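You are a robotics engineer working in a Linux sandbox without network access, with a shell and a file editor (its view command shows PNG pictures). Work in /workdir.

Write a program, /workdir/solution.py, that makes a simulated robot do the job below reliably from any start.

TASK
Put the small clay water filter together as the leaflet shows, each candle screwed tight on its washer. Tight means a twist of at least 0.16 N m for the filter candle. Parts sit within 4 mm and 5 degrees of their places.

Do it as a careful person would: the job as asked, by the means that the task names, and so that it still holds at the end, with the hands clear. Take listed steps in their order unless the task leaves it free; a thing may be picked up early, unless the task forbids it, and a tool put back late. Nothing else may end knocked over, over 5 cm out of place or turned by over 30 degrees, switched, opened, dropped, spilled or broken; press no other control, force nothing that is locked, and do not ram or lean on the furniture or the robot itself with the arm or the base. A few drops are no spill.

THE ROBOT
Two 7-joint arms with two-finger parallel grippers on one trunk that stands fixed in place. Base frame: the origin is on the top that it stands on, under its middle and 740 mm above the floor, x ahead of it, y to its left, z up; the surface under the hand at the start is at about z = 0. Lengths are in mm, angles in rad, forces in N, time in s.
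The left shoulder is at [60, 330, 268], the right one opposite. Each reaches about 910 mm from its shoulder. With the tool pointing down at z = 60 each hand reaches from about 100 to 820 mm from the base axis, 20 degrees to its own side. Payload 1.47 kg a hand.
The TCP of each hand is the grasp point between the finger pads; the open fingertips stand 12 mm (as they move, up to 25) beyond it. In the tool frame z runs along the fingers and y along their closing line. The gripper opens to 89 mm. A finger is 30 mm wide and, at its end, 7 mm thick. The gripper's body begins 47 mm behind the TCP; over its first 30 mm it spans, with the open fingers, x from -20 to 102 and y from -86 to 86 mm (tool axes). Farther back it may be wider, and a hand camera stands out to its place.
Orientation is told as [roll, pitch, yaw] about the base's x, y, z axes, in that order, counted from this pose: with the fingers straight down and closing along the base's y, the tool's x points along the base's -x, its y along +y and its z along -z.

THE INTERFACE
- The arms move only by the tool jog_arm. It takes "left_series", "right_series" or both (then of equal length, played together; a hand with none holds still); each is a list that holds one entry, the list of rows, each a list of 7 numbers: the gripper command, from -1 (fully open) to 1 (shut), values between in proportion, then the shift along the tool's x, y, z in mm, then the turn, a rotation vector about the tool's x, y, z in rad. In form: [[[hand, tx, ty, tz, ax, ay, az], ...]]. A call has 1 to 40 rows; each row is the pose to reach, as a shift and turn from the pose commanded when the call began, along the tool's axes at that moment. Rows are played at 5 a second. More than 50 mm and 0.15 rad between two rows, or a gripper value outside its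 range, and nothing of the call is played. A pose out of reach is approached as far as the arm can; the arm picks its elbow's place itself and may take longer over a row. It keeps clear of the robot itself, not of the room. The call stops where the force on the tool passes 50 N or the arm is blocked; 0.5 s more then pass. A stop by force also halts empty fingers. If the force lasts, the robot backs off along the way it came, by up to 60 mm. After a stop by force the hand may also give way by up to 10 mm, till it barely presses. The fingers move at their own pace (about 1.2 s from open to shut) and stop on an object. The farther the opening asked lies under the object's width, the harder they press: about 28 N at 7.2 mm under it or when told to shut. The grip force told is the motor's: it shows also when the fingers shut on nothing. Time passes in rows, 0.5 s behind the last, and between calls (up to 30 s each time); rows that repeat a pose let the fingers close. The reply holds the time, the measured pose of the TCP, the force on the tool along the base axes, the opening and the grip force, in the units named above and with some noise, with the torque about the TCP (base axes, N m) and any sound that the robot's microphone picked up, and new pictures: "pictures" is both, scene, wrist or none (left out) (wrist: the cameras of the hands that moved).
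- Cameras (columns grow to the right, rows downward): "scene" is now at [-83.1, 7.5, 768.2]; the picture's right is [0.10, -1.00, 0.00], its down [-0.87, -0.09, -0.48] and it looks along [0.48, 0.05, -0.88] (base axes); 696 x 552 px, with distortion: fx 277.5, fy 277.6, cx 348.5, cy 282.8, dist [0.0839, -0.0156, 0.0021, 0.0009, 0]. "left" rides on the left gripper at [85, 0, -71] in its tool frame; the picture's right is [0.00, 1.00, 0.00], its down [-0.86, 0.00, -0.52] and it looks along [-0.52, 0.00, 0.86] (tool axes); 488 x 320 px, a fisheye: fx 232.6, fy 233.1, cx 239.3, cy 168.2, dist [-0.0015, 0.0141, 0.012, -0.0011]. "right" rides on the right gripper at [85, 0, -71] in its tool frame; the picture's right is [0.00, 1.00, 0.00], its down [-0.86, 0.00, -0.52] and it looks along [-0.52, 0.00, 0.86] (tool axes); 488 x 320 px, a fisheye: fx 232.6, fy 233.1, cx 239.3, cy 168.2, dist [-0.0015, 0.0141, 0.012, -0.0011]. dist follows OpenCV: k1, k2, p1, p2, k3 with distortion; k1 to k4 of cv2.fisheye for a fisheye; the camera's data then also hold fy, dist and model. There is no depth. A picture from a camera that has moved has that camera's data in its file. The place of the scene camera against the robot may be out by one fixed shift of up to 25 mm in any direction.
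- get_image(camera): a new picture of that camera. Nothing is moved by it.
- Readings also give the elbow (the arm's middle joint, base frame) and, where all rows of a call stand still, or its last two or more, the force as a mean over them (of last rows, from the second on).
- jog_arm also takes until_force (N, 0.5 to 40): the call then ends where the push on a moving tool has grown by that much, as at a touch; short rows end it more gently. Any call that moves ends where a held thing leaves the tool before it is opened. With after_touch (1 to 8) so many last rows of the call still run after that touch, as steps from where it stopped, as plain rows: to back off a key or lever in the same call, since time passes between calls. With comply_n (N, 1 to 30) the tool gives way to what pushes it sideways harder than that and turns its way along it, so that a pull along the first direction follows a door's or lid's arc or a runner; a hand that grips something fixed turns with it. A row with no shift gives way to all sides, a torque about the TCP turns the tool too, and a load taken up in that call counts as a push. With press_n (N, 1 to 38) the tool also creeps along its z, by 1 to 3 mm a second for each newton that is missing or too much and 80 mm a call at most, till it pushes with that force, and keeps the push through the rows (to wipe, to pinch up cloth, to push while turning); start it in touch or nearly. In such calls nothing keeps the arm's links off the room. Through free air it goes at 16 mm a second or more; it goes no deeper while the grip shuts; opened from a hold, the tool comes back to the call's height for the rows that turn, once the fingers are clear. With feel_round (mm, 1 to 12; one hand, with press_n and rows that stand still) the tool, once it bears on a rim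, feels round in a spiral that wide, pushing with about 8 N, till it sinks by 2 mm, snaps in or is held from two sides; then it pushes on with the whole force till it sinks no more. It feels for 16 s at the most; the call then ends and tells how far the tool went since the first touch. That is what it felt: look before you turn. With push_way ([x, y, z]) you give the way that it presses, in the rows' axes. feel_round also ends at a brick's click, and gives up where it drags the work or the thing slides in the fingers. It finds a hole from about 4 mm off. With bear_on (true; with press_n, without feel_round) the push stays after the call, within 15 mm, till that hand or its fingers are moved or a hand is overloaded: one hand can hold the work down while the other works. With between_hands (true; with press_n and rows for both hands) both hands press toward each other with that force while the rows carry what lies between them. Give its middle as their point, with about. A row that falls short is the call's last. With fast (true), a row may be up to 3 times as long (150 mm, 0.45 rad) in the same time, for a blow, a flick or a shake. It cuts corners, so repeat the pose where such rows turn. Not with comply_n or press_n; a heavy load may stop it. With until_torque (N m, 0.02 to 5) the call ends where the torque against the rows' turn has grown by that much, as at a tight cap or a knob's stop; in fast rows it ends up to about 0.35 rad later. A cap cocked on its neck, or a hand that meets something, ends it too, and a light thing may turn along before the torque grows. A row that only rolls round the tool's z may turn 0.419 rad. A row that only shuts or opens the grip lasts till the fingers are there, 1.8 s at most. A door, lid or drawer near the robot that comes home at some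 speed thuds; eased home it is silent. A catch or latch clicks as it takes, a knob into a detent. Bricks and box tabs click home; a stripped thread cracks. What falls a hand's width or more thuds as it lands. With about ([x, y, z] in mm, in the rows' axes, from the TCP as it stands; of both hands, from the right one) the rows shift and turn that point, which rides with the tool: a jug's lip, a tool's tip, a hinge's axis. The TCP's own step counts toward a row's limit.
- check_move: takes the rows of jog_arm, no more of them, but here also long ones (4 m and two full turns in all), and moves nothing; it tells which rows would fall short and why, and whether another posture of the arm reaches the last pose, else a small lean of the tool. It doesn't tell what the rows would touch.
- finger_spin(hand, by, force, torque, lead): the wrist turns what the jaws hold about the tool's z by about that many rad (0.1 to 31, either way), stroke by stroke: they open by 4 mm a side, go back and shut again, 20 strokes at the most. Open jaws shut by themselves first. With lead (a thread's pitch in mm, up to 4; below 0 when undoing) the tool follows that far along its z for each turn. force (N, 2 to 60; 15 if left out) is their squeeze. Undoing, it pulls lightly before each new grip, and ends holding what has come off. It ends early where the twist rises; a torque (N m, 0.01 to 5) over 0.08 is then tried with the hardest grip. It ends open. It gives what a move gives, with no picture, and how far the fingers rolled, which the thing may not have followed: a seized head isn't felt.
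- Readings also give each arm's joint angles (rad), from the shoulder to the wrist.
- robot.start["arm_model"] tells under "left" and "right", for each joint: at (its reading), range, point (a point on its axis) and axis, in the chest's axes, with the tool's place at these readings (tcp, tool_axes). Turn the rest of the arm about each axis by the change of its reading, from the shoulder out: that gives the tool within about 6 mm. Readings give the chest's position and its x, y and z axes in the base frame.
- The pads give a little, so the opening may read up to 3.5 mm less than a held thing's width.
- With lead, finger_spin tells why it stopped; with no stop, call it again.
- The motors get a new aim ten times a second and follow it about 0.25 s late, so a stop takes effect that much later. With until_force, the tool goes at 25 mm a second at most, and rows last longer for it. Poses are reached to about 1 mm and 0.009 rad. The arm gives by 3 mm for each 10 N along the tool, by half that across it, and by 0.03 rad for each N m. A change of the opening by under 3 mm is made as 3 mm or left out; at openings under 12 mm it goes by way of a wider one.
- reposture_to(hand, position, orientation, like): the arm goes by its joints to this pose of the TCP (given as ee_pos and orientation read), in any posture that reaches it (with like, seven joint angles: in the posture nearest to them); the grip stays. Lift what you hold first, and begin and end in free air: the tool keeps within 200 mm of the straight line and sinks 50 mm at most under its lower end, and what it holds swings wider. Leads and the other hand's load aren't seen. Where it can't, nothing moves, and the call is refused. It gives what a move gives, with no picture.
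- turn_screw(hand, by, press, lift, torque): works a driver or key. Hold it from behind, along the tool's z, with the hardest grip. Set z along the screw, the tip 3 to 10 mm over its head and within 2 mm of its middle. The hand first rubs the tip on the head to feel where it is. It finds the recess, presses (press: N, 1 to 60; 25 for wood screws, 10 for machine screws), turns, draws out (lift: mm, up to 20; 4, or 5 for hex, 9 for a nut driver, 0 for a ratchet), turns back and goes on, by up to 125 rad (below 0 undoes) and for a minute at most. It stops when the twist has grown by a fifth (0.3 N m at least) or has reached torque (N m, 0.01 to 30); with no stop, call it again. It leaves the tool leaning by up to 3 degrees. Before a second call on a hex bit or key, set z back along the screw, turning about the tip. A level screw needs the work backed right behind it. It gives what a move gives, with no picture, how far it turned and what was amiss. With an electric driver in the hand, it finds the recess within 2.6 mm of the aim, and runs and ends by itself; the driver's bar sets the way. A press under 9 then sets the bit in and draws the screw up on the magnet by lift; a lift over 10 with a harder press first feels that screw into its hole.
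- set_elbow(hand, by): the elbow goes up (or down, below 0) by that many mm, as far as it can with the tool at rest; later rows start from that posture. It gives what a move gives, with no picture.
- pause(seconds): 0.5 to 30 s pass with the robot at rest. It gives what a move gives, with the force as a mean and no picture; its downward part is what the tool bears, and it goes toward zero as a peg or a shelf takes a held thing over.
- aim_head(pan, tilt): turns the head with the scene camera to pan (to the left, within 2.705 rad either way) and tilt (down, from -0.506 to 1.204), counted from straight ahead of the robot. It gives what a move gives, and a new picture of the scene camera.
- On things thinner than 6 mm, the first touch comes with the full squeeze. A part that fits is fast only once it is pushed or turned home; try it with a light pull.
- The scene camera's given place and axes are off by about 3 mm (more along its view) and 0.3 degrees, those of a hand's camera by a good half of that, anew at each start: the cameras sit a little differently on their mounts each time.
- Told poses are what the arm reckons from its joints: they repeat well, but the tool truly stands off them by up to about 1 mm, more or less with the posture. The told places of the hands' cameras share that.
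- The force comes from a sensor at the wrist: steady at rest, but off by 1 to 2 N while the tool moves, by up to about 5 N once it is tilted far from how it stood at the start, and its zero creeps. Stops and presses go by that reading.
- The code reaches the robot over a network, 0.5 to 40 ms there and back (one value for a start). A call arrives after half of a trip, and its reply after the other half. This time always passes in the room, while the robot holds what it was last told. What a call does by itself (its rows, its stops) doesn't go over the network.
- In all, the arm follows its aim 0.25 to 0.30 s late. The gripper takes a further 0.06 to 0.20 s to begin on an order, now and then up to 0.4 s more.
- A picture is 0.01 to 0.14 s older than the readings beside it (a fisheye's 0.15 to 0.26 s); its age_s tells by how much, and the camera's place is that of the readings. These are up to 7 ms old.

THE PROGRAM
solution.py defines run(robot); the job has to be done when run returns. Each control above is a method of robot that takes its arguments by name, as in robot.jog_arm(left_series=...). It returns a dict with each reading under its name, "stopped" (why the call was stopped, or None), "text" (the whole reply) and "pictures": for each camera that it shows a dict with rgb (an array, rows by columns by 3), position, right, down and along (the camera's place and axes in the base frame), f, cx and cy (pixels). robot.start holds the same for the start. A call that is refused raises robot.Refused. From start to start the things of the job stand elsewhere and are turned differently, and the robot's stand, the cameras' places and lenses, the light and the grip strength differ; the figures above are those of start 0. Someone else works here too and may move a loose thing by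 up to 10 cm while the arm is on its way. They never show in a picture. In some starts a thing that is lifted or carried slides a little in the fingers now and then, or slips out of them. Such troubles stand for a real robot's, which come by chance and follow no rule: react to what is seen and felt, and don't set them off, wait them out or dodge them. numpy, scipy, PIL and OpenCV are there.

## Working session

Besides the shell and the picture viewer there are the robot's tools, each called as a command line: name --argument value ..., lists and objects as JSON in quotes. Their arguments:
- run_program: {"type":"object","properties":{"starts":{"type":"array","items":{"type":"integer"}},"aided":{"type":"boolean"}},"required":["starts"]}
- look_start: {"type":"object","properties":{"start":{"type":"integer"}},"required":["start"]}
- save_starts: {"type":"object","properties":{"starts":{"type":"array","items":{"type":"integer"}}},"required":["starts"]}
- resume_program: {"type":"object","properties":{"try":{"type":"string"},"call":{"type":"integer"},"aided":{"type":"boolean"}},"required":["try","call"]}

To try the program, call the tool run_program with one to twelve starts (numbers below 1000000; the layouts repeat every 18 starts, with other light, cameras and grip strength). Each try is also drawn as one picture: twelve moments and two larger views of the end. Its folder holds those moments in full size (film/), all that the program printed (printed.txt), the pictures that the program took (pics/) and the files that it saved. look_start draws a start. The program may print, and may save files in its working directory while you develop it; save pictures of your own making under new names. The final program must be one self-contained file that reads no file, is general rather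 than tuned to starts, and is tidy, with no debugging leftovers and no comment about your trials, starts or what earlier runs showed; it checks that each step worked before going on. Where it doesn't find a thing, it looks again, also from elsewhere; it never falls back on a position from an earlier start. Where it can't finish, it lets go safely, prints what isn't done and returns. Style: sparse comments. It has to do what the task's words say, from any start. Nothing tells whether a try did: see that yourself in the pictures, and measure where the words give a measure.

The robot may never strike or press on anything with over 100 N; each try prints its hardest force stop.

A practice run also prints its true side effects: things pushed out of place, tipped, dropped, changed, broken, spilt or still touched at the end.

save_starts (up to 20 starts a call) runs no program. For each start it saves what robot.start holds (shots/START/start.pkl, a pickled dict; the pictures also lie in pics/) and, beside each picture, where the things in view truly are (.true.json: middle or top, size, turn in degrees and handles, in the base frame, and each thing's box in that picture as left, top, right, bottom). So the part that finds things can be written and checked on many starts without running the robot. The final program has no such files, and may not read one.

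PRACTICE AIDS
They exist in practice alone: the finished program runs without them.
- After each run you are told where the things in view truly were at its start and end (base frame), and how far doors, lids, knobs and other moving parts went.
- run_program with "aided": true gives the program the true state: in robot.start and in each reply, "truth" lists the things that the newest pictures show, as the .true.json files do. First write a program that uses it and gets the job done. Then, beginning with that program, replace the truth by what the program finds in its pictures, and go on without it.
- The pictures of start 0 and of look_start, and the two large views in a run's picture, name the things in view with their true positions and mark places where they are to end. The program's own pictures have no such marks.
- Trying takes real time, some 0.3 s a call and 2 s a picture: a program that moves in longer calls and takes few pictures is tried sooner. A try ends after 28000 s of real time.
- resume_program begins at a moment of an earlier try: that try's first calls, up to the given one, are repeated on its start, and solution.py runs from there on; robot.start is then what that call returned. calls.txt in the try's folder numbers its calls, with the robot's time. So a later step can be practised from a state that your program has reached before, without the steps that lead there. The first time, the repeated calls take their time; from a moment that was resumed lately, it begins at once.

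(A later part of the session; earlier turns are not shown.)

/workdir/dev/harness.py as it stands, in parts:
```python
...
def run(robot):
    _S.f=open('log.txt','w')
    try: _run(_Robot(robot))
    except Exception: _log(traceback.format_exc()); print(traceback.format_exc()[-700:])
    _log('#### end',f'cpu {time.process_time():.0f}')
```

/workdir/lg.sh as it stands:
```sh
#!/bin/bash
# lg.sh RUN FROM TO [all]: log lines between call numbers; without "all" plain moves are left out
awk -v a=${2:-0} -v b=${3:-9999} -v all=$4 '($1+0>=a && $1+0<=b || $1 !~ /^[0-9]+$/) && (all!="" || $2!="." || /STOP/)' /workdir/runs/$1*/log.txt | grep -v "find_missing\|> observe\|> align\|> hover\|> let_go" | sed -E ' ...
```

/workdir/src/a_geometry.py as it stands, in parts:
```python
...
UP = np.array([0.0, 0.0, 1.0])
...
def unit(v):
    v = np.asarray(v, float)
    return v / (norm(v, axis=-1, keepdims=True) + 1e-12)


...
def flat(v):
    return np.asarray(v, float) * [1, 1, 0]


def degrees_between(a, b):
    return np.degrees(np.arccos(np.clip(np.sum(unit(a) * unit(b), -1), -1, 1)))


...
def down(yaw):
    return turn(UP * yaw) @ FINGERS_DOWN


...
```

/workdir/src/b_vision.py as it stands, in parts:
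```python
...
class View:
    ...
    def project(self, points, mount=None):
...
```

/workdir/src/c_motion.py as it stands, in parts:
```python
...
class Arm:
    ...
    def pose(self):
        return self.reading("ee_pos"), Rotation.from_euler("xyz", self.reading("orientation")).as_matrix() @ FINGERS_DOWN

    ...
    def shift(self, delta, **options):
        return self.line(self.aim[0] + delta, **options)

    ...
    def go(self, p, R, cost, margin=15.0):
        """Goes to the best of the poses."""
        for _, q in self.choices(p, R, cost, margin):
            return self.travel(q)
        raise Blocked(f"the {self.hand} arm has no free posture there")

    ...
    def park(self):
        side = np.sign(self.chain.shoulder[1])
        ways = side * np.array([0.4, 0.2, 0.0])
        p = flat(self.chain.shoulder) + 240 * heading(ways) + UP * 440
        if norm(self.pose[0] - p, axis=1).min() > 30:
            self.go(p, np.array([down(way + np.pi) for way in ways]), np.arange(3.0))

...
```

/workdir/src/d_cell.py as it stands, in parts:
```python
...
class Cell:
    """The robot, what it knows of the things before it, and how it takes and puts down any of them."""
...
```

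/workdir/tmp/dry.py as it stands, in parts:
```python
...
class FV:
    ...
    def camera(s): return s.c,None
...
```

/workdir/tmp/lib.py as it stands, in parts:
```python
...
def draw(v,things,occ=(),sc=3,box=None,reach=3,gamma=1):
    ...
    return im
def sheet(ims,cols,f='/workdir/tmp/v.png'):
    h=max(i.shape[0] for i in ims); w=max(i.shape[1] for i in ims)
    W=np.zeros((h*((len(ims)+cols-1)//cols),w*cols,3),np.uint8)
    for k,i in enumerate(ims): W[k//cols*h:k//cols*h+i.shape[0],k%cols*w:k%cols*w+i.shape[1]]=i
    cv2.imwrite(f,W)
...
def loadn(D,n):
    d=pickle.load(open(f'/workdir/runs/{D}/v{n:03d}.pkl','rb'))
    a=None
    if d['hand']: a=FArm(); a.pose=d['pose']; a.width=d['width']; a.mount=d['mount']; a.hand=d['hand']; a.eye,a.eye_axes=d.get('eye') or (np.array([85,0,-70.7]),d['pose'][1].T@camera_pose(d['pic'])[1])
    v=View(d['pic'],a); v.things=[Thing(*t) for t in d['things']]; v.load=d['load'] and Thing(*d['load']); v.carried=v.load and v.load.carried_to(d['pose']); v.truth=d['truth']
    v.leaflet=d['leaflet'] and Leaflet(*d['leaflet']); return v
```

```bash
cd /workdir && W=150 ./lg.sh 021_start3 112 250 | grep -v "= approach"
```

```text
 116 = measure True q0.93 [v26] <washer [275.7 -247.9 21.1] tilt 0.0> err[-0.3 -0.9 0.1] tt0 ty45.0
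 119 = measure True q0.95 [v26,v27] <washer [275.6 -248. 21.8] tilt 0.0> err[-0.4 -1. 0.8] tt0 ty45.0
 127 = measure True q0.94 [v28] <plate [371.1 80.1 165.] tilt 0.1> err[0.1 -0.9 1.] tt0 ty79.0 yaw 49.0 [0, 1]
 130 = check_load q0.70/0.72 v29 mid [1.7 0.1 21.5] axis [-11.1 -0. -56.2] err[-0.9 -2.4 -0.9] tt2 ty75.0
 130 = measure True q0.97 [v28,v29] <plate [371.1 80.2 164.5] tilt 0.3> err[0.1 -0.8 0.5] tt0 ty79.0 yaw 49.0 [0, 1]
 136 . jog r t196 [400.1 114.3 200.] w 30.4 g 9.2 F [0. 0. 0.4] Mz 0.0 q7 -0.33 {'until_force': 3.0} STOP 5 force on the tool changed
 137 . jog r t197 [400.1 114.3 200.] w 30.4 g 9.9 F [0.3 -0.3 0.4] Mz -0.01 q7 -0.33 {'until_force': 3.0} STOP 3 force on the tool changed
 137 = lower False off [0.6 -0.3 15.1]
 140 = check_load q0.72/0.72 v30 mid [0.5 0.2 21.4] axis [-6.7 -0. -56.9] err[-0.7 -3.2 -0.2] tt2 ty75.0
 144 . jog r t204 [400.3 113.5 200.] w 30.4 g 9.7 F [0. -0.1 0.8] Mz -0.01 q7 -0.34 {'until_force': 3.0} STOP 5 force on the tool changed
 145 . jog r t205 [400.3 113.6 200.] w 30.4 g 10.1 F [-0.2 0. 0.8] Mz 0.0 q7 -0.34 {'until_force': 3.0} STOP 3 force on the tool changed
 145 = lower False off [1. -0.6 15.3]
 148 = check_load q0.72/0.72 v31 mid [0.3 0.2 21.8] axis [-6.3 -0. -57.] err[-1.4 -3.3 -1.] tt4 ty74.0
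 154 . jog r t213 [399.9 115.2 200.3] w 30.4 g 9.3 F [-0.1 0. 0.6] Mz 0.0 q7 -0.34 {'until_force': 3.0} STOP 5 force on the tool changed
 155 . jog r t214 [399.9 115.2 200.3] w 30.4 g 10.3 F [0. 0. 0.5] Mz 0.0 q7 -0.34 {'until_force': 3.0} STOP 3 force on the tool changed
 155 = lower False off [0.7 1. 15.2]
 158 = check_load q0.72/0.72 v32 mid [-0. 0.1 22.1] axis [-6.2 -0. -57.] err[-1.6 -4.2 -1.] tt5 ty75.0
 160 . jog r t219 [398.9 115.5 200.3] w 30.4 g 9.7 F [-0.1 -0.1 0.8] Mz 0.0 q7 -0.34 {'until_force': 3.0} STOP 5 force on the tool changed
 161 . jog r t220 [398.9 115.5 200.3] w 30.4 g 9.8 F [0. 0. 0.8] Mz 0.0 q7 -0.34 {'until_force': 3.0} STOP 3 force on the tool changed
 161 = lower False off [-0.6 1. 14.9]
 164 = check_load q0.75/0.75 v33 mid [-0.3 0.1 22.4] axis [-5.6 -0. -57.] err[-1.7 -4.8 -2.] tt5 ty74.0
 170 . jog r t228 [398. 115.2 200.] w 30.4 g 9.7 F [0.6 0.2 0.2] Mz -0.01 q7 -0.34 {'until_force': 3.0} STOP 5 force on the tool changed
 171 . jog r t230 [397.9 115.1 200.] w 30.4 g 9.5 F [0. -0.4 0.5] Mz -0.02 q7 -0.34 {'until_force': 3.0} STOP 3 force on the tool changed
 171 = lower False off [-1.5 0.4 14.4]
 174 = check_load q0.74/0.74 v34 mid [-0.5 0.2 22.7] axis [-5.4 -0. -57.] err[-1.6 -4.7 -2.4] tt5 ty74.0
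 176 . jog r t234 [399.2 114.3 200.2] w 30.4 g 9.7 F [0.1 0.2 1.] Mz -0.01 q7 -0.34 {'until_force': 3.0} STOP 5 force on the tool changed
 177 . jog r t235 [399.1 114.2 200.2] w 30.4 g 9.5 F [-0.1 -0.3 1.] Mz -0.01 q7 -0.34 {'until_force': 3.0} STOP 3 force on the tool changed
 177 = lower False off [-0.3 -0.7 14.2]
 180 = check_load q0.74/0.74 v35 mid [-1. 0.2 23.2] axis [-4.6 -0. -57.1] err[-2. -5.6 -3.1] tt6 ty74.0
 186 . jog r t244 [400.4 114.5 200.2] w 30.4 g 9.9 F [0. 0.3 0.6] Mz 0.0 q7 -0.35 {'until_force': 3.0} STOP 6 force on the tool changed
 187 . jog r t245 [400.5 114.5 200.2] w 30.4 g 9.2 F [-0.2 0.2 0.8] Mz 0.0 q7 -0.35 {'until_force': 3.0} STOP 3 force on the tool changed
 187 = lower False off [0.9 -0.3 13.7]
 190 = check_load q0.71/0.71 v36 mid [-1.4 0.2 23.7] axis [-4. -0. -57.2] err[-1.3 -5.7 -2.9] tt6 ty74.0
 196 . jog r t254 [401.4 115. 200.8] w 30.4 g 9.6 F [0.1 0.4 0.6] Mz 0.0 q7 -0.34 {'until_force': 3.0} STOP 5 force on the tool changed
 197 . jog r t255 [401.3 114.9 200.7] w 30.4 g 10.2 F [-0.5 -0.1 0.9] Mz 0.01 q7 -0.34 {'until_force': 3.0} STOP 3 force on the tool changed
 197 = lower False off [1.8 -0.4 13.8]
 200 = check_load q0.73/0.73 v37 mid [-1.8 0.2 24.2] axis [-4.3 -0. -57.1] err[-2.2 -6.6 -3.6] tt7 ty74.0
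 202 . jog r t260 [401.7 117.4 200.8] w 30.4 g 9.3 F [-0.4 -0.4 0.8] Mz 0.0 q7 -0.34 {'until_force': 3.0} STOP 5 force on the tool changed
 203 . jog r t261 [401.7 117.4 200.8] w 30.4 g 9.4 F [-0.5 -0.3 0.9] Mz -0.01 q7 -0.34 {'until_force': 3.0} STOP 3 force on the tool changed
 203 = lower False off [2.1 1.7 13.4]
 206 = check_load q0.71/0.71 v38 mid [-2.2 0.2 24.6] axis [-4.2 -0. -57.1] err[-2. -6.8 -3.6] tt6 ty74.0
 212 . jog r t269 [399.5 118. 200.6] w 30.4 g 9.8 F [-0.1 0.1 0.9] Mz 0.01 q7 -0.34 {'until_force': 3.0} STOP 6 force on the tool changed
 213 . jog r t271 [399.3 118. 200.6] w 30.4 g 9.7 F [-0.2 0.1 0.8] Mz 0.0 q7 -0.34 {'until_force': 3.0} STOP 3 force on the tool changed
 213 = lower False off [-0.5 1.9 12.9]
 216 = check_load q0.70/0.74 v39 mid [-2.5 0.2 24.9] axis [-3.1 -0.1 -57.2] err[-1.5 -6.7 -4.] tt7 ty74.0
 222 . jog r t280 [399.2 117. 200.7] w 30.4 g 9.8 F [-0.2 0.1 0.4] Mz 0.0 q7 -0.35 {'until_force': 3.0} STOP 7 force on the tool changed
 223 . jog r t281 [399.1 117. 200.7] w 30.4 g 9.7 F [-0.1 0.2 0.6] Mz 0.0 q7 -0.35 {'until_force': 3.0} STOP 3 force on the tool changed
 223 = lower False off [-0.8 1.3 12.6]
 226 = check_load q0.75/0.75 v40 mid [-2.7 0.2 25.3] axis [-3.1 -0.1 -57.2] err[-2. -7. -5.] tt7 ty74.0
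 232 . jog r t290 [397.7 116.1 200.6] w 30.4 g 9.5 F [-0.1 -0.2 0.7] Mz 0.0 q7 -0.34 {'until_force': 3.0} STOP 6 force on the tool changed
 233 . jog r t291 [397.6 116.1 200.6] w 30.4 g 9.6 F [-0.2 -0.3 0.7] Mz 0.0 q7 -0.34 {'until_force': 3.0} STOP 3 force on the tool changed
 233 = lower False off [-2.1 -0.2 12.1]
 236 = check_load q0.75/0.75 v41 mid [-3.2 0.2 25.7] axis [-2.5 -0.1 -57.2] err[-2.4 -7.9 -5.3] tt7 ty75.0
 242 . jog r t300 [398. 114.6 200.4] w 30.4 g 9.9 F [0.1 0.1 0.6] Mz 0.0 q7 -0.35 {'until_force': 3.0} STOP 7 force on the tool changed
 243 . jog r t301 [398. 114.5 200.4] w 30.4 g 9.6 F [-0.1 -0.1 0.7] Mz 0.0 q7 -0.35 {'until_force': 3.0} STOP 3 force on the tool changed
 243 = lower False off [-1.9 -1.8 11.4]
 246 = check_load q0.75/0.75 v42 mid [-3.6 0.2 26.3] axis [-2.5 -0. -57.2] err[-2.1 -8.1 -6.1] tt8 ty74.0
 File "solution.py", line 1917, in run
 try: _run(_Robot(robot))
 ~~~~^^^^^^^^^^^^^^^
 File "solution.py", line 1802, in run
 job.attempt(step)
 ~~~~~~~~~~~^^^^^^
 File "solution.py", line 1899, in _att
 try: return _attempt(s,step,*a,**k)
 ~~~~~~~~^^^^^^^^^^^^^^^
 File "solution.py", line 1478, in attempt
 return step()
 File "solution.py", line 1867, in g
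 try: r=f(s,*a,**k)
 ~^^^^^^^^^^
 File "solution.py", line 1576, in place_washer
 views = self.sight_stud(arm, stud)
 File "solution.py", line 1565, in sight_stud
 views.append(arm.view(top + 6 * heading(fan(4)), 170, 10, views, self.occluders(plate)))
 ~~~~~~~~^^^^^^^^^^^^^^^^^^^^^^^^^^^^^^^^^^^^^^^^^^^^^^^^^^^^^^^^^^^^^^^^^^
 File "solution.py", line 1043, in view
 self.go(p, R, cost[keep] + 8 * (1 - seen.mean(1)), 20)
 ~~~~~~~^^^^^^^^^^^^^^^^^^^^^^^^^^^^^^^^^^^^^^^^^^^^^^^
 File "solution.py", line 991, in go
 return self.travel(q)
 ~~~~~~~~~~~^^^
 File "solution.py", line 968, in travel
 self.cell.reply = self.robot.reposture_to(
 ~~~~~~~~~~~~~~~~~~~~~~~^
 hand=self.hand, position=p.tolist(), like=q.tolist(),
 ^^^^^^^^^^^^^^^^^^^^^^^^^^^^^^^^^^^^^^^^^^^^^^^^^^^^^
 orientation=Rotation.from_matrix(R @ FINGERS_DOWN).as_euler("xyz").tolist())
 ^^^^^^^^^^^^^^^^^^^^^^^^^^^^^^^^^^^^^^^^^^^^^^^^^^^^^^^^^^^^^^^^^^^^^^^^^^^^
 File "solution.py", line 1842, in call
 if _S.n>BUDGET or _S.fails>FAILS: raise RuntimeError('dev budget')
 ^^^^^^^^^^^^^^^^^^^^^^^^^^^^^^^^
RuntimeError: dev budget
```

```bash
cd /workdir && cat > lg.sh <<'EOF'
#!/bin/bash
# lg.sh RUN FROM TO [all]: log lines between call numbers; without "all" plain moves are left out
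awk -v a=${2:-0} -v b=${3:-9999} -v all=$4 '$1 ~ /^[0-9]+$/ && $1+0>=a && $1+0<=b && (all!="" || $2!="." || /STOP/)' /workdir/runs/$1*/log.txt | grep -v "find_missing\|> observe\|> align\|> hover\|> let_go" | sed -E "s/STOP stopped in row ([0-9]+).*(force on the tool changed|torque).*/STOP \1/; s/\{'until_//; s/ +/ /g; s/\[ /[/g; s/ \]/]/g" | cut -c1-${W:-150}
EOF
sed -i 's/print(traceback.format_exc()\[-700:\])/print(traceback.format_exc()[-(30 if "dev budget" in traceback.format_exc() else 600):])/' dev/harness.py
cat > tmp/zoom.py <<'EOF'
import sys; sys.path.insert(0,'/workdir/tmp')
from lib import *
# zoom.py RUN scale box cols n[r]...  : crop round the load (or kind given as n:kind)
D=sys.argv[1]; sc=float(sys.argv[2]); box=int(sys.argv[3]); ims=[]
for a in sys.argv[5:]:
    a,_,kind=a.partition(':'); v=loadn(D,int(a.rstrip('r')))
    t=[x for x in v.things if x.kind==kind.replace('_',' ')] if kind else [v.carried]
    t=min(t,key=lambda x:degrees_between(x.middle-v.camera()[0],v.camera()[1][:,2]))
    im=draw(v,[t] if not a.endswith('r') else [],v.things,sc)
    u=(v.project(t.middle)*sc).astype(int); x=int(np.clip(u[0]-box//2,0,im.shape[1]-box)); y=int(np.clip(u[1]-box//2,0,im.shape[0]-box)); ims.append(im[y:y+box,x:x+box])
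sheet(ims,int(sys.argv[4]))
EOF
python tmp/zoom.py 021_start3 5 400 3 29r 29 30 35 42r 42; ./lg.sh 021_start2 120 330 | grep -v "= approach\|jog" | head -50
```

```text
 122 = measure True q0.96 [v35,v36] <plate [435.1 -169.7 26.6] tilt 0.1> err[0.1 0.3 -0.4] tt0 ty90.0 yaw 59.9 [0, 1, 2]
 130 = measure True q0.74 [v37] <lower pot [454.7 170.3 83.8] tilt 0.0> err[-0.3 0.3 -1.2] tt0 ty90.0
 133 = check_load q0.93/0.93 v38 mid [-0. 81.6 25.6] axis [0.2 0.9 -57.3] err[-0.1 -0.2 0.7] tt1 ty125.0
 135 = lower True off [0.6 -0.1 0.2]
 143 = measure True q0.96 [v39,v40] <plate [455. 170. 163.7] tilt 0.2> err[0. -0. -0.3] tt0 ty125.0 yaw 94.6 [0, 1, 2]
 143 #### step 3 call 143 cpu 37
 143 > place_washer 0
 143 > pick R <washer [619.9 -129. 21.] tilt 0.0>
 147 = measure True q0.93 [v41] <washer [620.1 -129.5 21.1] tilt 0.0> err[0.1 0.5 0.1] tt0 ty90.0
 150 = measure True q0.97 [v41,v42] <washer [620.2 -129.6 21.4] tilt 0.0> err[0.2 0.4 0.4] tt0 ty90.0
 158 = measure True q0.94 [v43] <plate [455.2 170.2 164.6] tilt 0.0> err[0.2 0.2 0.6] tt0 ty125.0 yaw 94.7 [0]
 161 = check_load q0.74/0.74 v44 mid [-1.1 -0. 22.3] axis [-1. 0. -57.3] err[-0.2 -1.1 -1.8] tt1 ty105.0
 161 = measure False q0.37 [v43,v44] <plate [455.2 170.2 164.6] tilt 0.0> err[0.2 0.2 0.6] tt0 ty125.0 yaw 94.7 [0, 1]
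 168 = lower False off [0.8 0.3 12.3]
 171 = check_load q0.68/0.71 v45 mid [-1.7 0.1 22.6] axis [-0.2 -0. -57.3] err[0.3 -1.2 -1.4] tt1 ty105.0
 176 = lower False off [1.2 0. 10.6]
 179 = check_load q0.72/0.72 v46 mid [-2. 0.1 22.9] axis [0.1 -0.1 -57.3] err[0.9 -1.2 -1.6] tt1 ty105.0
 186 = lower False off [0.6 1. 12.3]
 189 = check_load q0.67/0.72 v47 mid [-2.2 0. 23.1] axis [0.5 -0.1 -57.3] err[-0.1 -2. -2.6] tt1 ty105.0
 195 = lower False off [0.2 0.6 11.7]
 198 = check_load q0.67/0.70 v48 mid [-2.4 0. 23.4] axis [0.7 -0.1 -57.3] err[0.5 -2.4 -2.9] tt1 ty105.0
 205 = lower False off [-0.2 -0.1 10.8]
 208 = check_load q0.71/0.71 v49 mid [-2.6 0. 23.5] axis [0.8 -0.1 -57.3] err[1.2 -2.1 -3.3] tt1 ty105.0
 214 = lower True off [-0.5 -0.5 -1.3]
 221 = measure True q0.88 [v50,v51] <washer [450.9 214.2 163.] tilt 1.6> err[-0.1 0.2 0.] tt0 ty105.0
 221 #### step 4 call 221 cpu 42
 221 > place_washer 1
 221 > pick R <washer [620.1 -185.2 21.] tilt 0.0>
 225 = measure True q0.93 [v52] <washer [620.5 -185.6 21.1] tilt 0.0> err[0.5 0.4 0.1] tt0 ty90.0
 228 = measure True q0.97 [v52,v53] <washer [620.4 -185.7 21.4] tilt 0.0> err[0.4 0.3 0.4] tt0 ty90.0
 236 = measure True q0.92 [v54] <plate [454.3 171.8 164.1] tilt 0.1> err[0.3 -0.2 0.1] tt0 ty125.0 yaw 94.5 [0, 1, 2]
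 239 = check_load q0.90/0.90 v55 mid [-4.6 0.1 21.7] axis [3. -0. -57.2] err[3.9 -3.3 -5.9] tt1 ty135.0
 239 = measure True q0.94 [v54,v55] <plate [454.4 171.8 163.6] tilt 0.2> err[0.4 -0.2 -0.4] tt0 ty125.0 yaw 94.6 [0, 1, 2]
 246 = lower False off [0.2 -0.3 11.7]
 249 = check_load q0.85/0.85 v56 mid [-5. -0. 21.8] axis [3.9 -0. -57.2] err[3.6 -3.2 -5.7] tt4 ty135.0
 256 = lower False off [1.1 -0.4 11.6]
 259 = check_load q0.86/0.86 v57 mid [-5.3 -0. 22.1] axis [3.8 -0. -57.2] err[3.2 -3.2 -6.] tt5 ty135.0
 266 = lower False off [0.3 0.9 11.1]
 269 = check_load q0.86/0.86 v58 mid [-5.5 -0. 22.3] axis [4.1 -0. -57.2] err[4. -3.7 -6.5] tt5 ty135.0
 276 = lower False off [0.1 0.5 11.2]
 279 = check_load q0.89/0.89 v59 mid [-5.6 0. 22.5] axis [4.7 -0. -57.1] err[3.7 -4. -6.3] tt4 ty135.0
 286 = lower False off [-0.2 -0.5 10.8]
 289 = check_load q0.88/0.88 v60 mid [-6. -0. 22.9] axis [5.1 -0. -57.1] err[4.2 -3.7 -7.4] tt6 ty135.0
 294 = lower False off [-0.2 -0.4 10.3]
 297 = check_load q0.88/0.88 v61 mid [-6.3 -0.1 23.3] axis [5.3 -0. -57.1] err[4.2 -4.2 -7.1] tt5 ty135.0
 304 = lower False off [0.2 -1.1 10.2]
 307 = check_load q0.88/0.88 v62 mid [-6.5 -0. 23.4] axis [5.4 -0. -57.] err[4.6 -3.8 -8.2] tt6 ty135.0
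 314 = lower False off [2.2 -0.7 9.6]
 317 = check_load q0.88/0.88 v63 mid [-6.5 -0. 23.5] axis [5.5 -0. -57.] err[4.6 -3.9 -7.9] tt6 ty135.0
 321 = lower False off [1.2 0.9 9.6]
```

View /workdir/tmp/v.png

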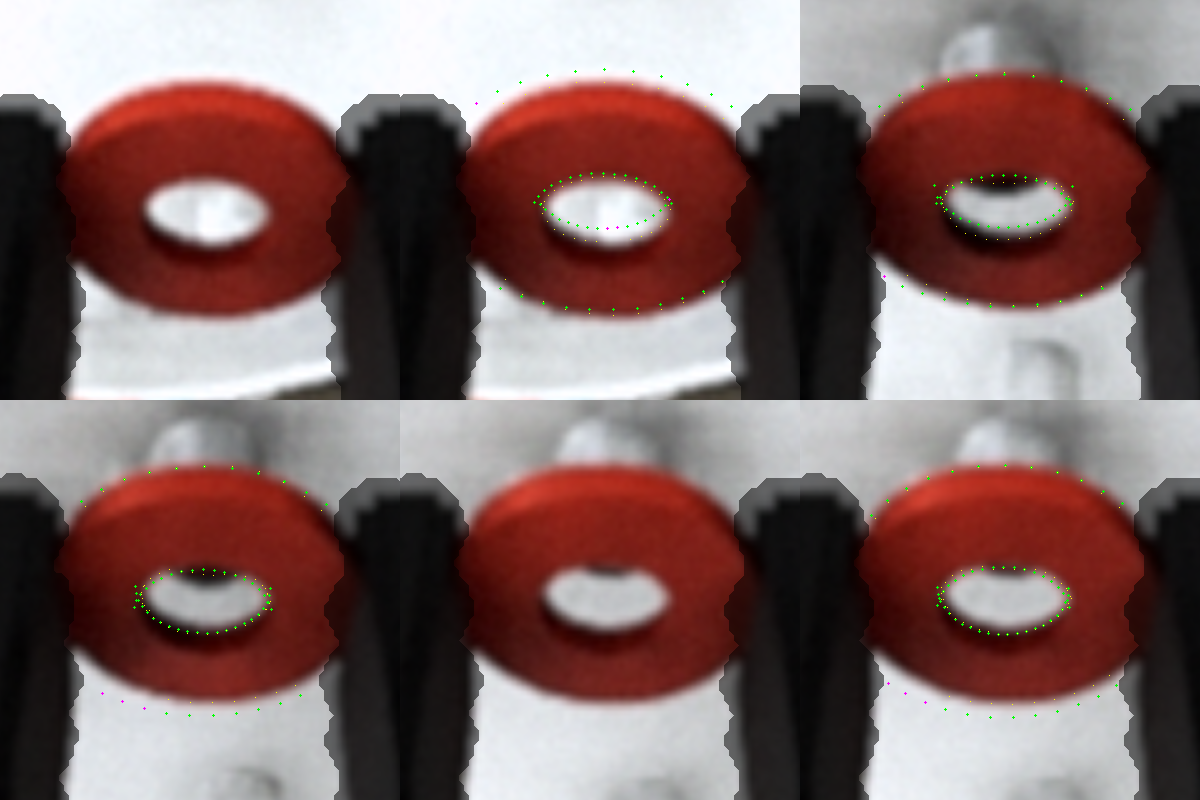

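```bash
cd /workdir && ./lg.sh 021_start2 161 215 all | grep "jog\|lower" | sed -E 's/ w .* F / F /; s/Mz.*q7 \S+//' | cut -c1-100; sed -n 162,170p runs/021_start2/calls.txt; grep -n "def \|class " dev/base.py | head -30
```

```text
 162 . jog r t228 [450.9 213.9 206.2] F [0. 0.2 0.1]  force': 5} 
 163 . jog r t230 [452.4 213.1 205.9] F [-0.5 0.7 -0.4]  
 164 . jog r t230 [450.8 213.9 205.8] F [-0.3 0.3 -0.2]  
 165 . jog r t231 [450.9 213.9 205.7] F [-0.3 0.3 0.]  
 166 . jog r t232 [451.8 214.3 205.8] F [-0.4 0.4 0.2]  
 167 . jog r t234 [452.2 213.9 198.8] F [-0.4 0.2 0.1]  force': 3.0} STOP 6
 168 . jog r t235 [452.2 214.1 198.2] F [-0.2 0. 0.3]  force': 3.0} STOP 3
 168 = lower False off [0.8 0.3 12.3]
 169 . jog r t236 [451.6 213.9 206.2] F [0.2 0. 0.3]  
 172 . jog r t238 [451.7 213.5 206.4] F [0. -0.1 0.]  force': 5} 
 173 . jog r t239 [452.5 213.9 206.4] F [-0.2 0.6 -0.4]  
 174 . jog r t240 [452.4 214. 206.5] F [0.1 0.3 -0.2]  
 175 . jog r t242 [452.3 213.8 197.9] F [-0.4 0.2 -0.1]  force': 3.0} STOP 7
 176 . jog r t243 [452.5 213.9 196.9] F [-0.3 0.3 -0.1]  force': 3.0} STOP 4
 176 = lower False off [1.2 0. 10.6]
 177 . jog r t244 [452.3 213.7 207.3] F [0.1 0.4 -0.2]  
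 180 . jog r t246 [451.5 215.5 208.] F [-0.1 0.3 -0.1]  force': 5} 
 181 . jog r t247 [451.6 215.5 208.] F [-0.4 0.2 0.1]  
 182 . jog r t248 [451. 214. 207.6] F [-0.5 0.5 0.1]  
 183 . jog r t249 [452.1 214.4 207.5] F [-0.2 0.1 0.2]  
 184 . jog r t250 [451.6 215.6 207.5] F [-0.6 0.3 -0.1]  
 185 . jog r t252 [451.5 214.8 198.9] F [-0.5 -0.4 0.4]  force': 3.0} STOP 6
 186 . jog r t253 [451.7 215.1 198.8] F [-0.4 -0.5 0.6]  force': 3.0} STOP 3
 186 = lower False off [0.6 1. 12.3]
 187 . jog r t254 [451.2 215.1 206.7] F [-0.4 -0.1 0.4]  
 190 . jog r t256 [450.1 215.6 206.4] F [-0.3 0.2 0.3]  force': 5} 
 191 . jog r t257 [450.6 214.7 206.5] F [0. 0.5 0.2]  
 192 . jog r t258 [450.6 214.8 206.4] F [-0.4 0.3 0.]  
 193 . jog r t259 [451. 215.1 206.6] F [-0.2 0.9 -0.2]  
 194 . jog r t261 [451.7 214.6 198.4] F [0.1 -0.4 -0.2]  force': 3.0} STOP 7
 195 . jog r t262 [451.5 214.9 198.5] F [0.1 -0.6 0.8]  force': 3.0} STOP 3
 195 = lower False off [0.2 0.6 11.7]
 196 . jog r t263 [450.9 215.7 206.3] F [0. 0.5 0.2]  
 199 . jog r t266 [449.8 214.8 207.2] F [0. 0.1 -0.3]  force': 5} 
 200 . jog r t267 [450. 213.9 206.8] F [0.1 0.3 -0.1]  
 201 . jog r t268 [450.7 215.3 207.] F [-0.4 0.4 -0.1]  
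 202 . jog r t269 [450. 213.9 207.1] F [-0.3 -0.1 0.2]  
 203 . jog r t270 [450.8 214.5 207.3] F [0. 0.5 0.2]  
 204 . jog r t272 [450.9 214.2 197.8] F [0.1 0.1 -0.3]  force': 3.0} STOP 7
 205 . jog r t273 [451. 214.4 197.9] F [0. -0.7 0.2]  force': 3.0} STOP 3
 205 = lower False off [-0.2 -0.1 10.8]
 206 . jog r t274 [450.7 214.9 207.4] F [-0.5 0.1 0.2]  
 209 . jog r t276 [450.6 215.1 207.3] F [-0.4 0.4 0.1]  force': 5} 
 210 . jog r t277 [449.8 213.6 207.4] F [-0.1 0.4 -0.1]  
 211 . jog r t278 [451.3 213.2 207.2] F [-0.4 0.4 0.3]  
 212 . jog r t279 [450.6 214.2 207.1] F [-0.1 0.1 0.]  
 213 . jog r t280 [450.7 214.1 207.2] F [-0.1 0.4 0.1]  
 214 . jog r t283 [450.6 214.1 185.9] F [-0.2 0.5 0.8]  force': 3.0} STOP 13
 214 = lower True off [-0.5 -0.5 -1.3]
 215 . jog r t284 [450.6 214.1 185.8] F [-0.4 0.5 0.5]  
162 228.5 s jog_arm
163 229.5 s jog_arm
164 230.4 s jog_arm
165 231.3 s jog_arm
166 232.3 s jog_arm
167 234.1 s jog_arm
168 235.1 s jog_arm
169 236.1 s jog_arm
170 237.1 s pause
5:def rpy2R(o): return Rot.from_euler('xyz',o).as_matrix()@R0
6:def R2rpy(R): return Rot.from_matrix(R@R0).as_euler('xyz')
7:def Rdown(yaw,pitch=0,roll=0): return rpy2R(np.radians([roll,pitch,yaw]))
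8:def W(w): return float(np.clip(1-2*w/88.9,-1,1))
9:class Bot:
10:    def __init__(s,robot):
14:    def pose(s,h): return np.array(s.last[h+'_ee_pos']),rpy2R(s.last[h+'_orientation'])
15:    def rows(s,h,p,R,g=None,v=45,w=0.14):
22:    def move(s,h,p,R=None,g=None,v=45,w=0.14,hold=0,**k):
27:    def by(s,h,d,**k): return s.move(h,s.cmd[h][0]+np.array(d,float),**k)
28:    def grip(s,h,w,hold=0): return s.move(h,None,g=W(w),hold=hold)
29:    def post(s,h,p,R):
35:    def call(s,name,h,**k):
37:    def show(s,h):
41:    def pic(s,c,name):
45:    def tr(s,*names):
49:def view(b,h,target,dist,yaw,pitch,name,roll=0):
```

```bash
cd /workdir && cat src/a_geometry.py src/b_vision.py src/c_motion.py src/d_cell.py > solution.py && cat >> solution.py <<'EOF'

def run(robot):
    np.set_printoptions(precision=1,suppress=True,linewidth=200)
    c=Cell(robot); L,A=c.arms
    L.park()
    P=np.array([451.,214,300])
    A.go(P[None],down(2.0)[None],np.zeros(1))
    r=unit(flat(P-A.chain.shoulder)); B=np.array([r,np.cross(UP,r),UP])
    out=open('e.txt','w')
    def seq(name,moves,**k):
        row=[]
        for m in moves:
            A.shift(np.array(m,float)@B,**k); e=B@(A.pose[0]-A.aim[0]); row.append(f'({e[0]:.1f} {e[1]:.1f} {e[2]:.1f})')
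        print(name,' '.join(row),file=out,flush=True)
    seq('still',[(0,0,0)]*3)
    seq('t+.3',[(0,.3,0)]*7)
    seq('t-.3',[(0,-.3,0)]*7)
    seq('r+.3',[(.3,0,0)]*6)
    seq('r-.3',[(-.3,0,0)]*6)
    seq('t+-2',[(0,2,0),(0,-2,0)]*3)
    seq('t+-2 settle4',[(0,2,0),(0,-2,0)]*3,settle=5)
    seq('down3',[(0,0,-3)]*5)
    seq('down3 uf',[(0,0,-3)]*5,step=1,until_force=3)
    seq('up3',[(0,0,3)]*4)
    seq('down3 t+.3',[(0,.3,-3)]*4+[(0,-.3,-3)]*4)
EOF
```

```text
(no output)
```

resume_program --try "019_start3" --call 1

```text
start 3: the program crashed; ended at 4 s after 0 calls; force stops 0; side effects: none; picture: runs/022_start3/film.png
truly, at the start (base frame, mm): candle plate middle [117.0, -145.0, 27.0], turned 45.0 degrees; rubber washer middle [197.0, -327.0, 21.0], turned 45.0 degrees; rubber washer middle [236.0, -287.0, 21.0], turned 45.0 degrees; rubber washer middle [276.0, -247.0, 21.0], turned 45.0 degrees; sealing ring middle [325.0, -134.0, 23.0], turned 45.0 degrees; upper clay pot middle [598.0, 336.0, 71.0], turned 45.0 degrees; clay lid middle [587.0, 127.0, 35.0], turned 45.0 degrees; filter candle middle [748.0, 309.0, 34.0], turned -122.0 degrees; filter candle middle [707.0, 207.0, 34.0], turned 69.0 degrees; filter candle middle [480.0, 203.0, 34.0], turned -36.0 degrees; lower clay pot middle [393.0, 59.0, 85.0], turned 45.0 degrees; filter board middle [407.0, 46.0, 10.0], turned 45.0 degrees; filter leaflet middle [414.0, 448.0, 133.0], turned 44.0 degrees
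truly, at the end (base frame, mm): candle plate middle [117.0, -145.0, 27.0], turned 45.0 degrees; rubber washer middle [197.0, -327.0, 21.0], turned 45.0 degrees; rubber washer middle [236.0, -287.0, 21.0], turned 45.0 degrees; rubber washer middle [276.0, -247.0, 21.0], turned 45.0 degrees; sealing ring middle [325.0, -134.0, 23.0], turned 45.0 degrees; upper clay pot middle [598.0, 336.0, 71.0], turned 45.0 degrees; clay lid middle [587.0, 127.0, 35.0], turned 45.0 degrees; filter candle middle [748.0, 309.0, 34.0], turned -122.0 degrees; filter candle middle [707.0, 207.0, 34.0], turned 69.0 degrees; filter candle middle [480.0, 203.0, 34.0], turned -36.0 degrees; lower clay pot middle [393.0, 59.0, 85.0], turned 45.0 degrees; filter board middle [407.0, 46.0, 10.0], turned 45.0 degrees; filter leaflet middle [414.0, 448.0, 133.0], turned 44.0 degrees
Traceback (most recent call last):
  File "solution.py", line 1468, in run
    c=Cell(robot); L,A=c.arms
  File "solution.py", line 1129, in __init__
    self.arms = [Arm(self, hand) for hand in HANDS]
                 ~~~^^^^^^^^^^^^
  File "solution.py", line 793, in __init__
    (eye, axes), (p, R) = camera_pose(cell.robot.start["pictures"][hand]), self.pose
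                                      ~~~~~~~~~~~~~~~~~~~~~~~~~~~~^^^^^^
KeyError: 'left'
```

```bash
cd /workdir && cat $(ls -d runs/* | tail -1)/e.txt
```

```text
cat: runs/022_start3/e.txt: No such file or directory
```

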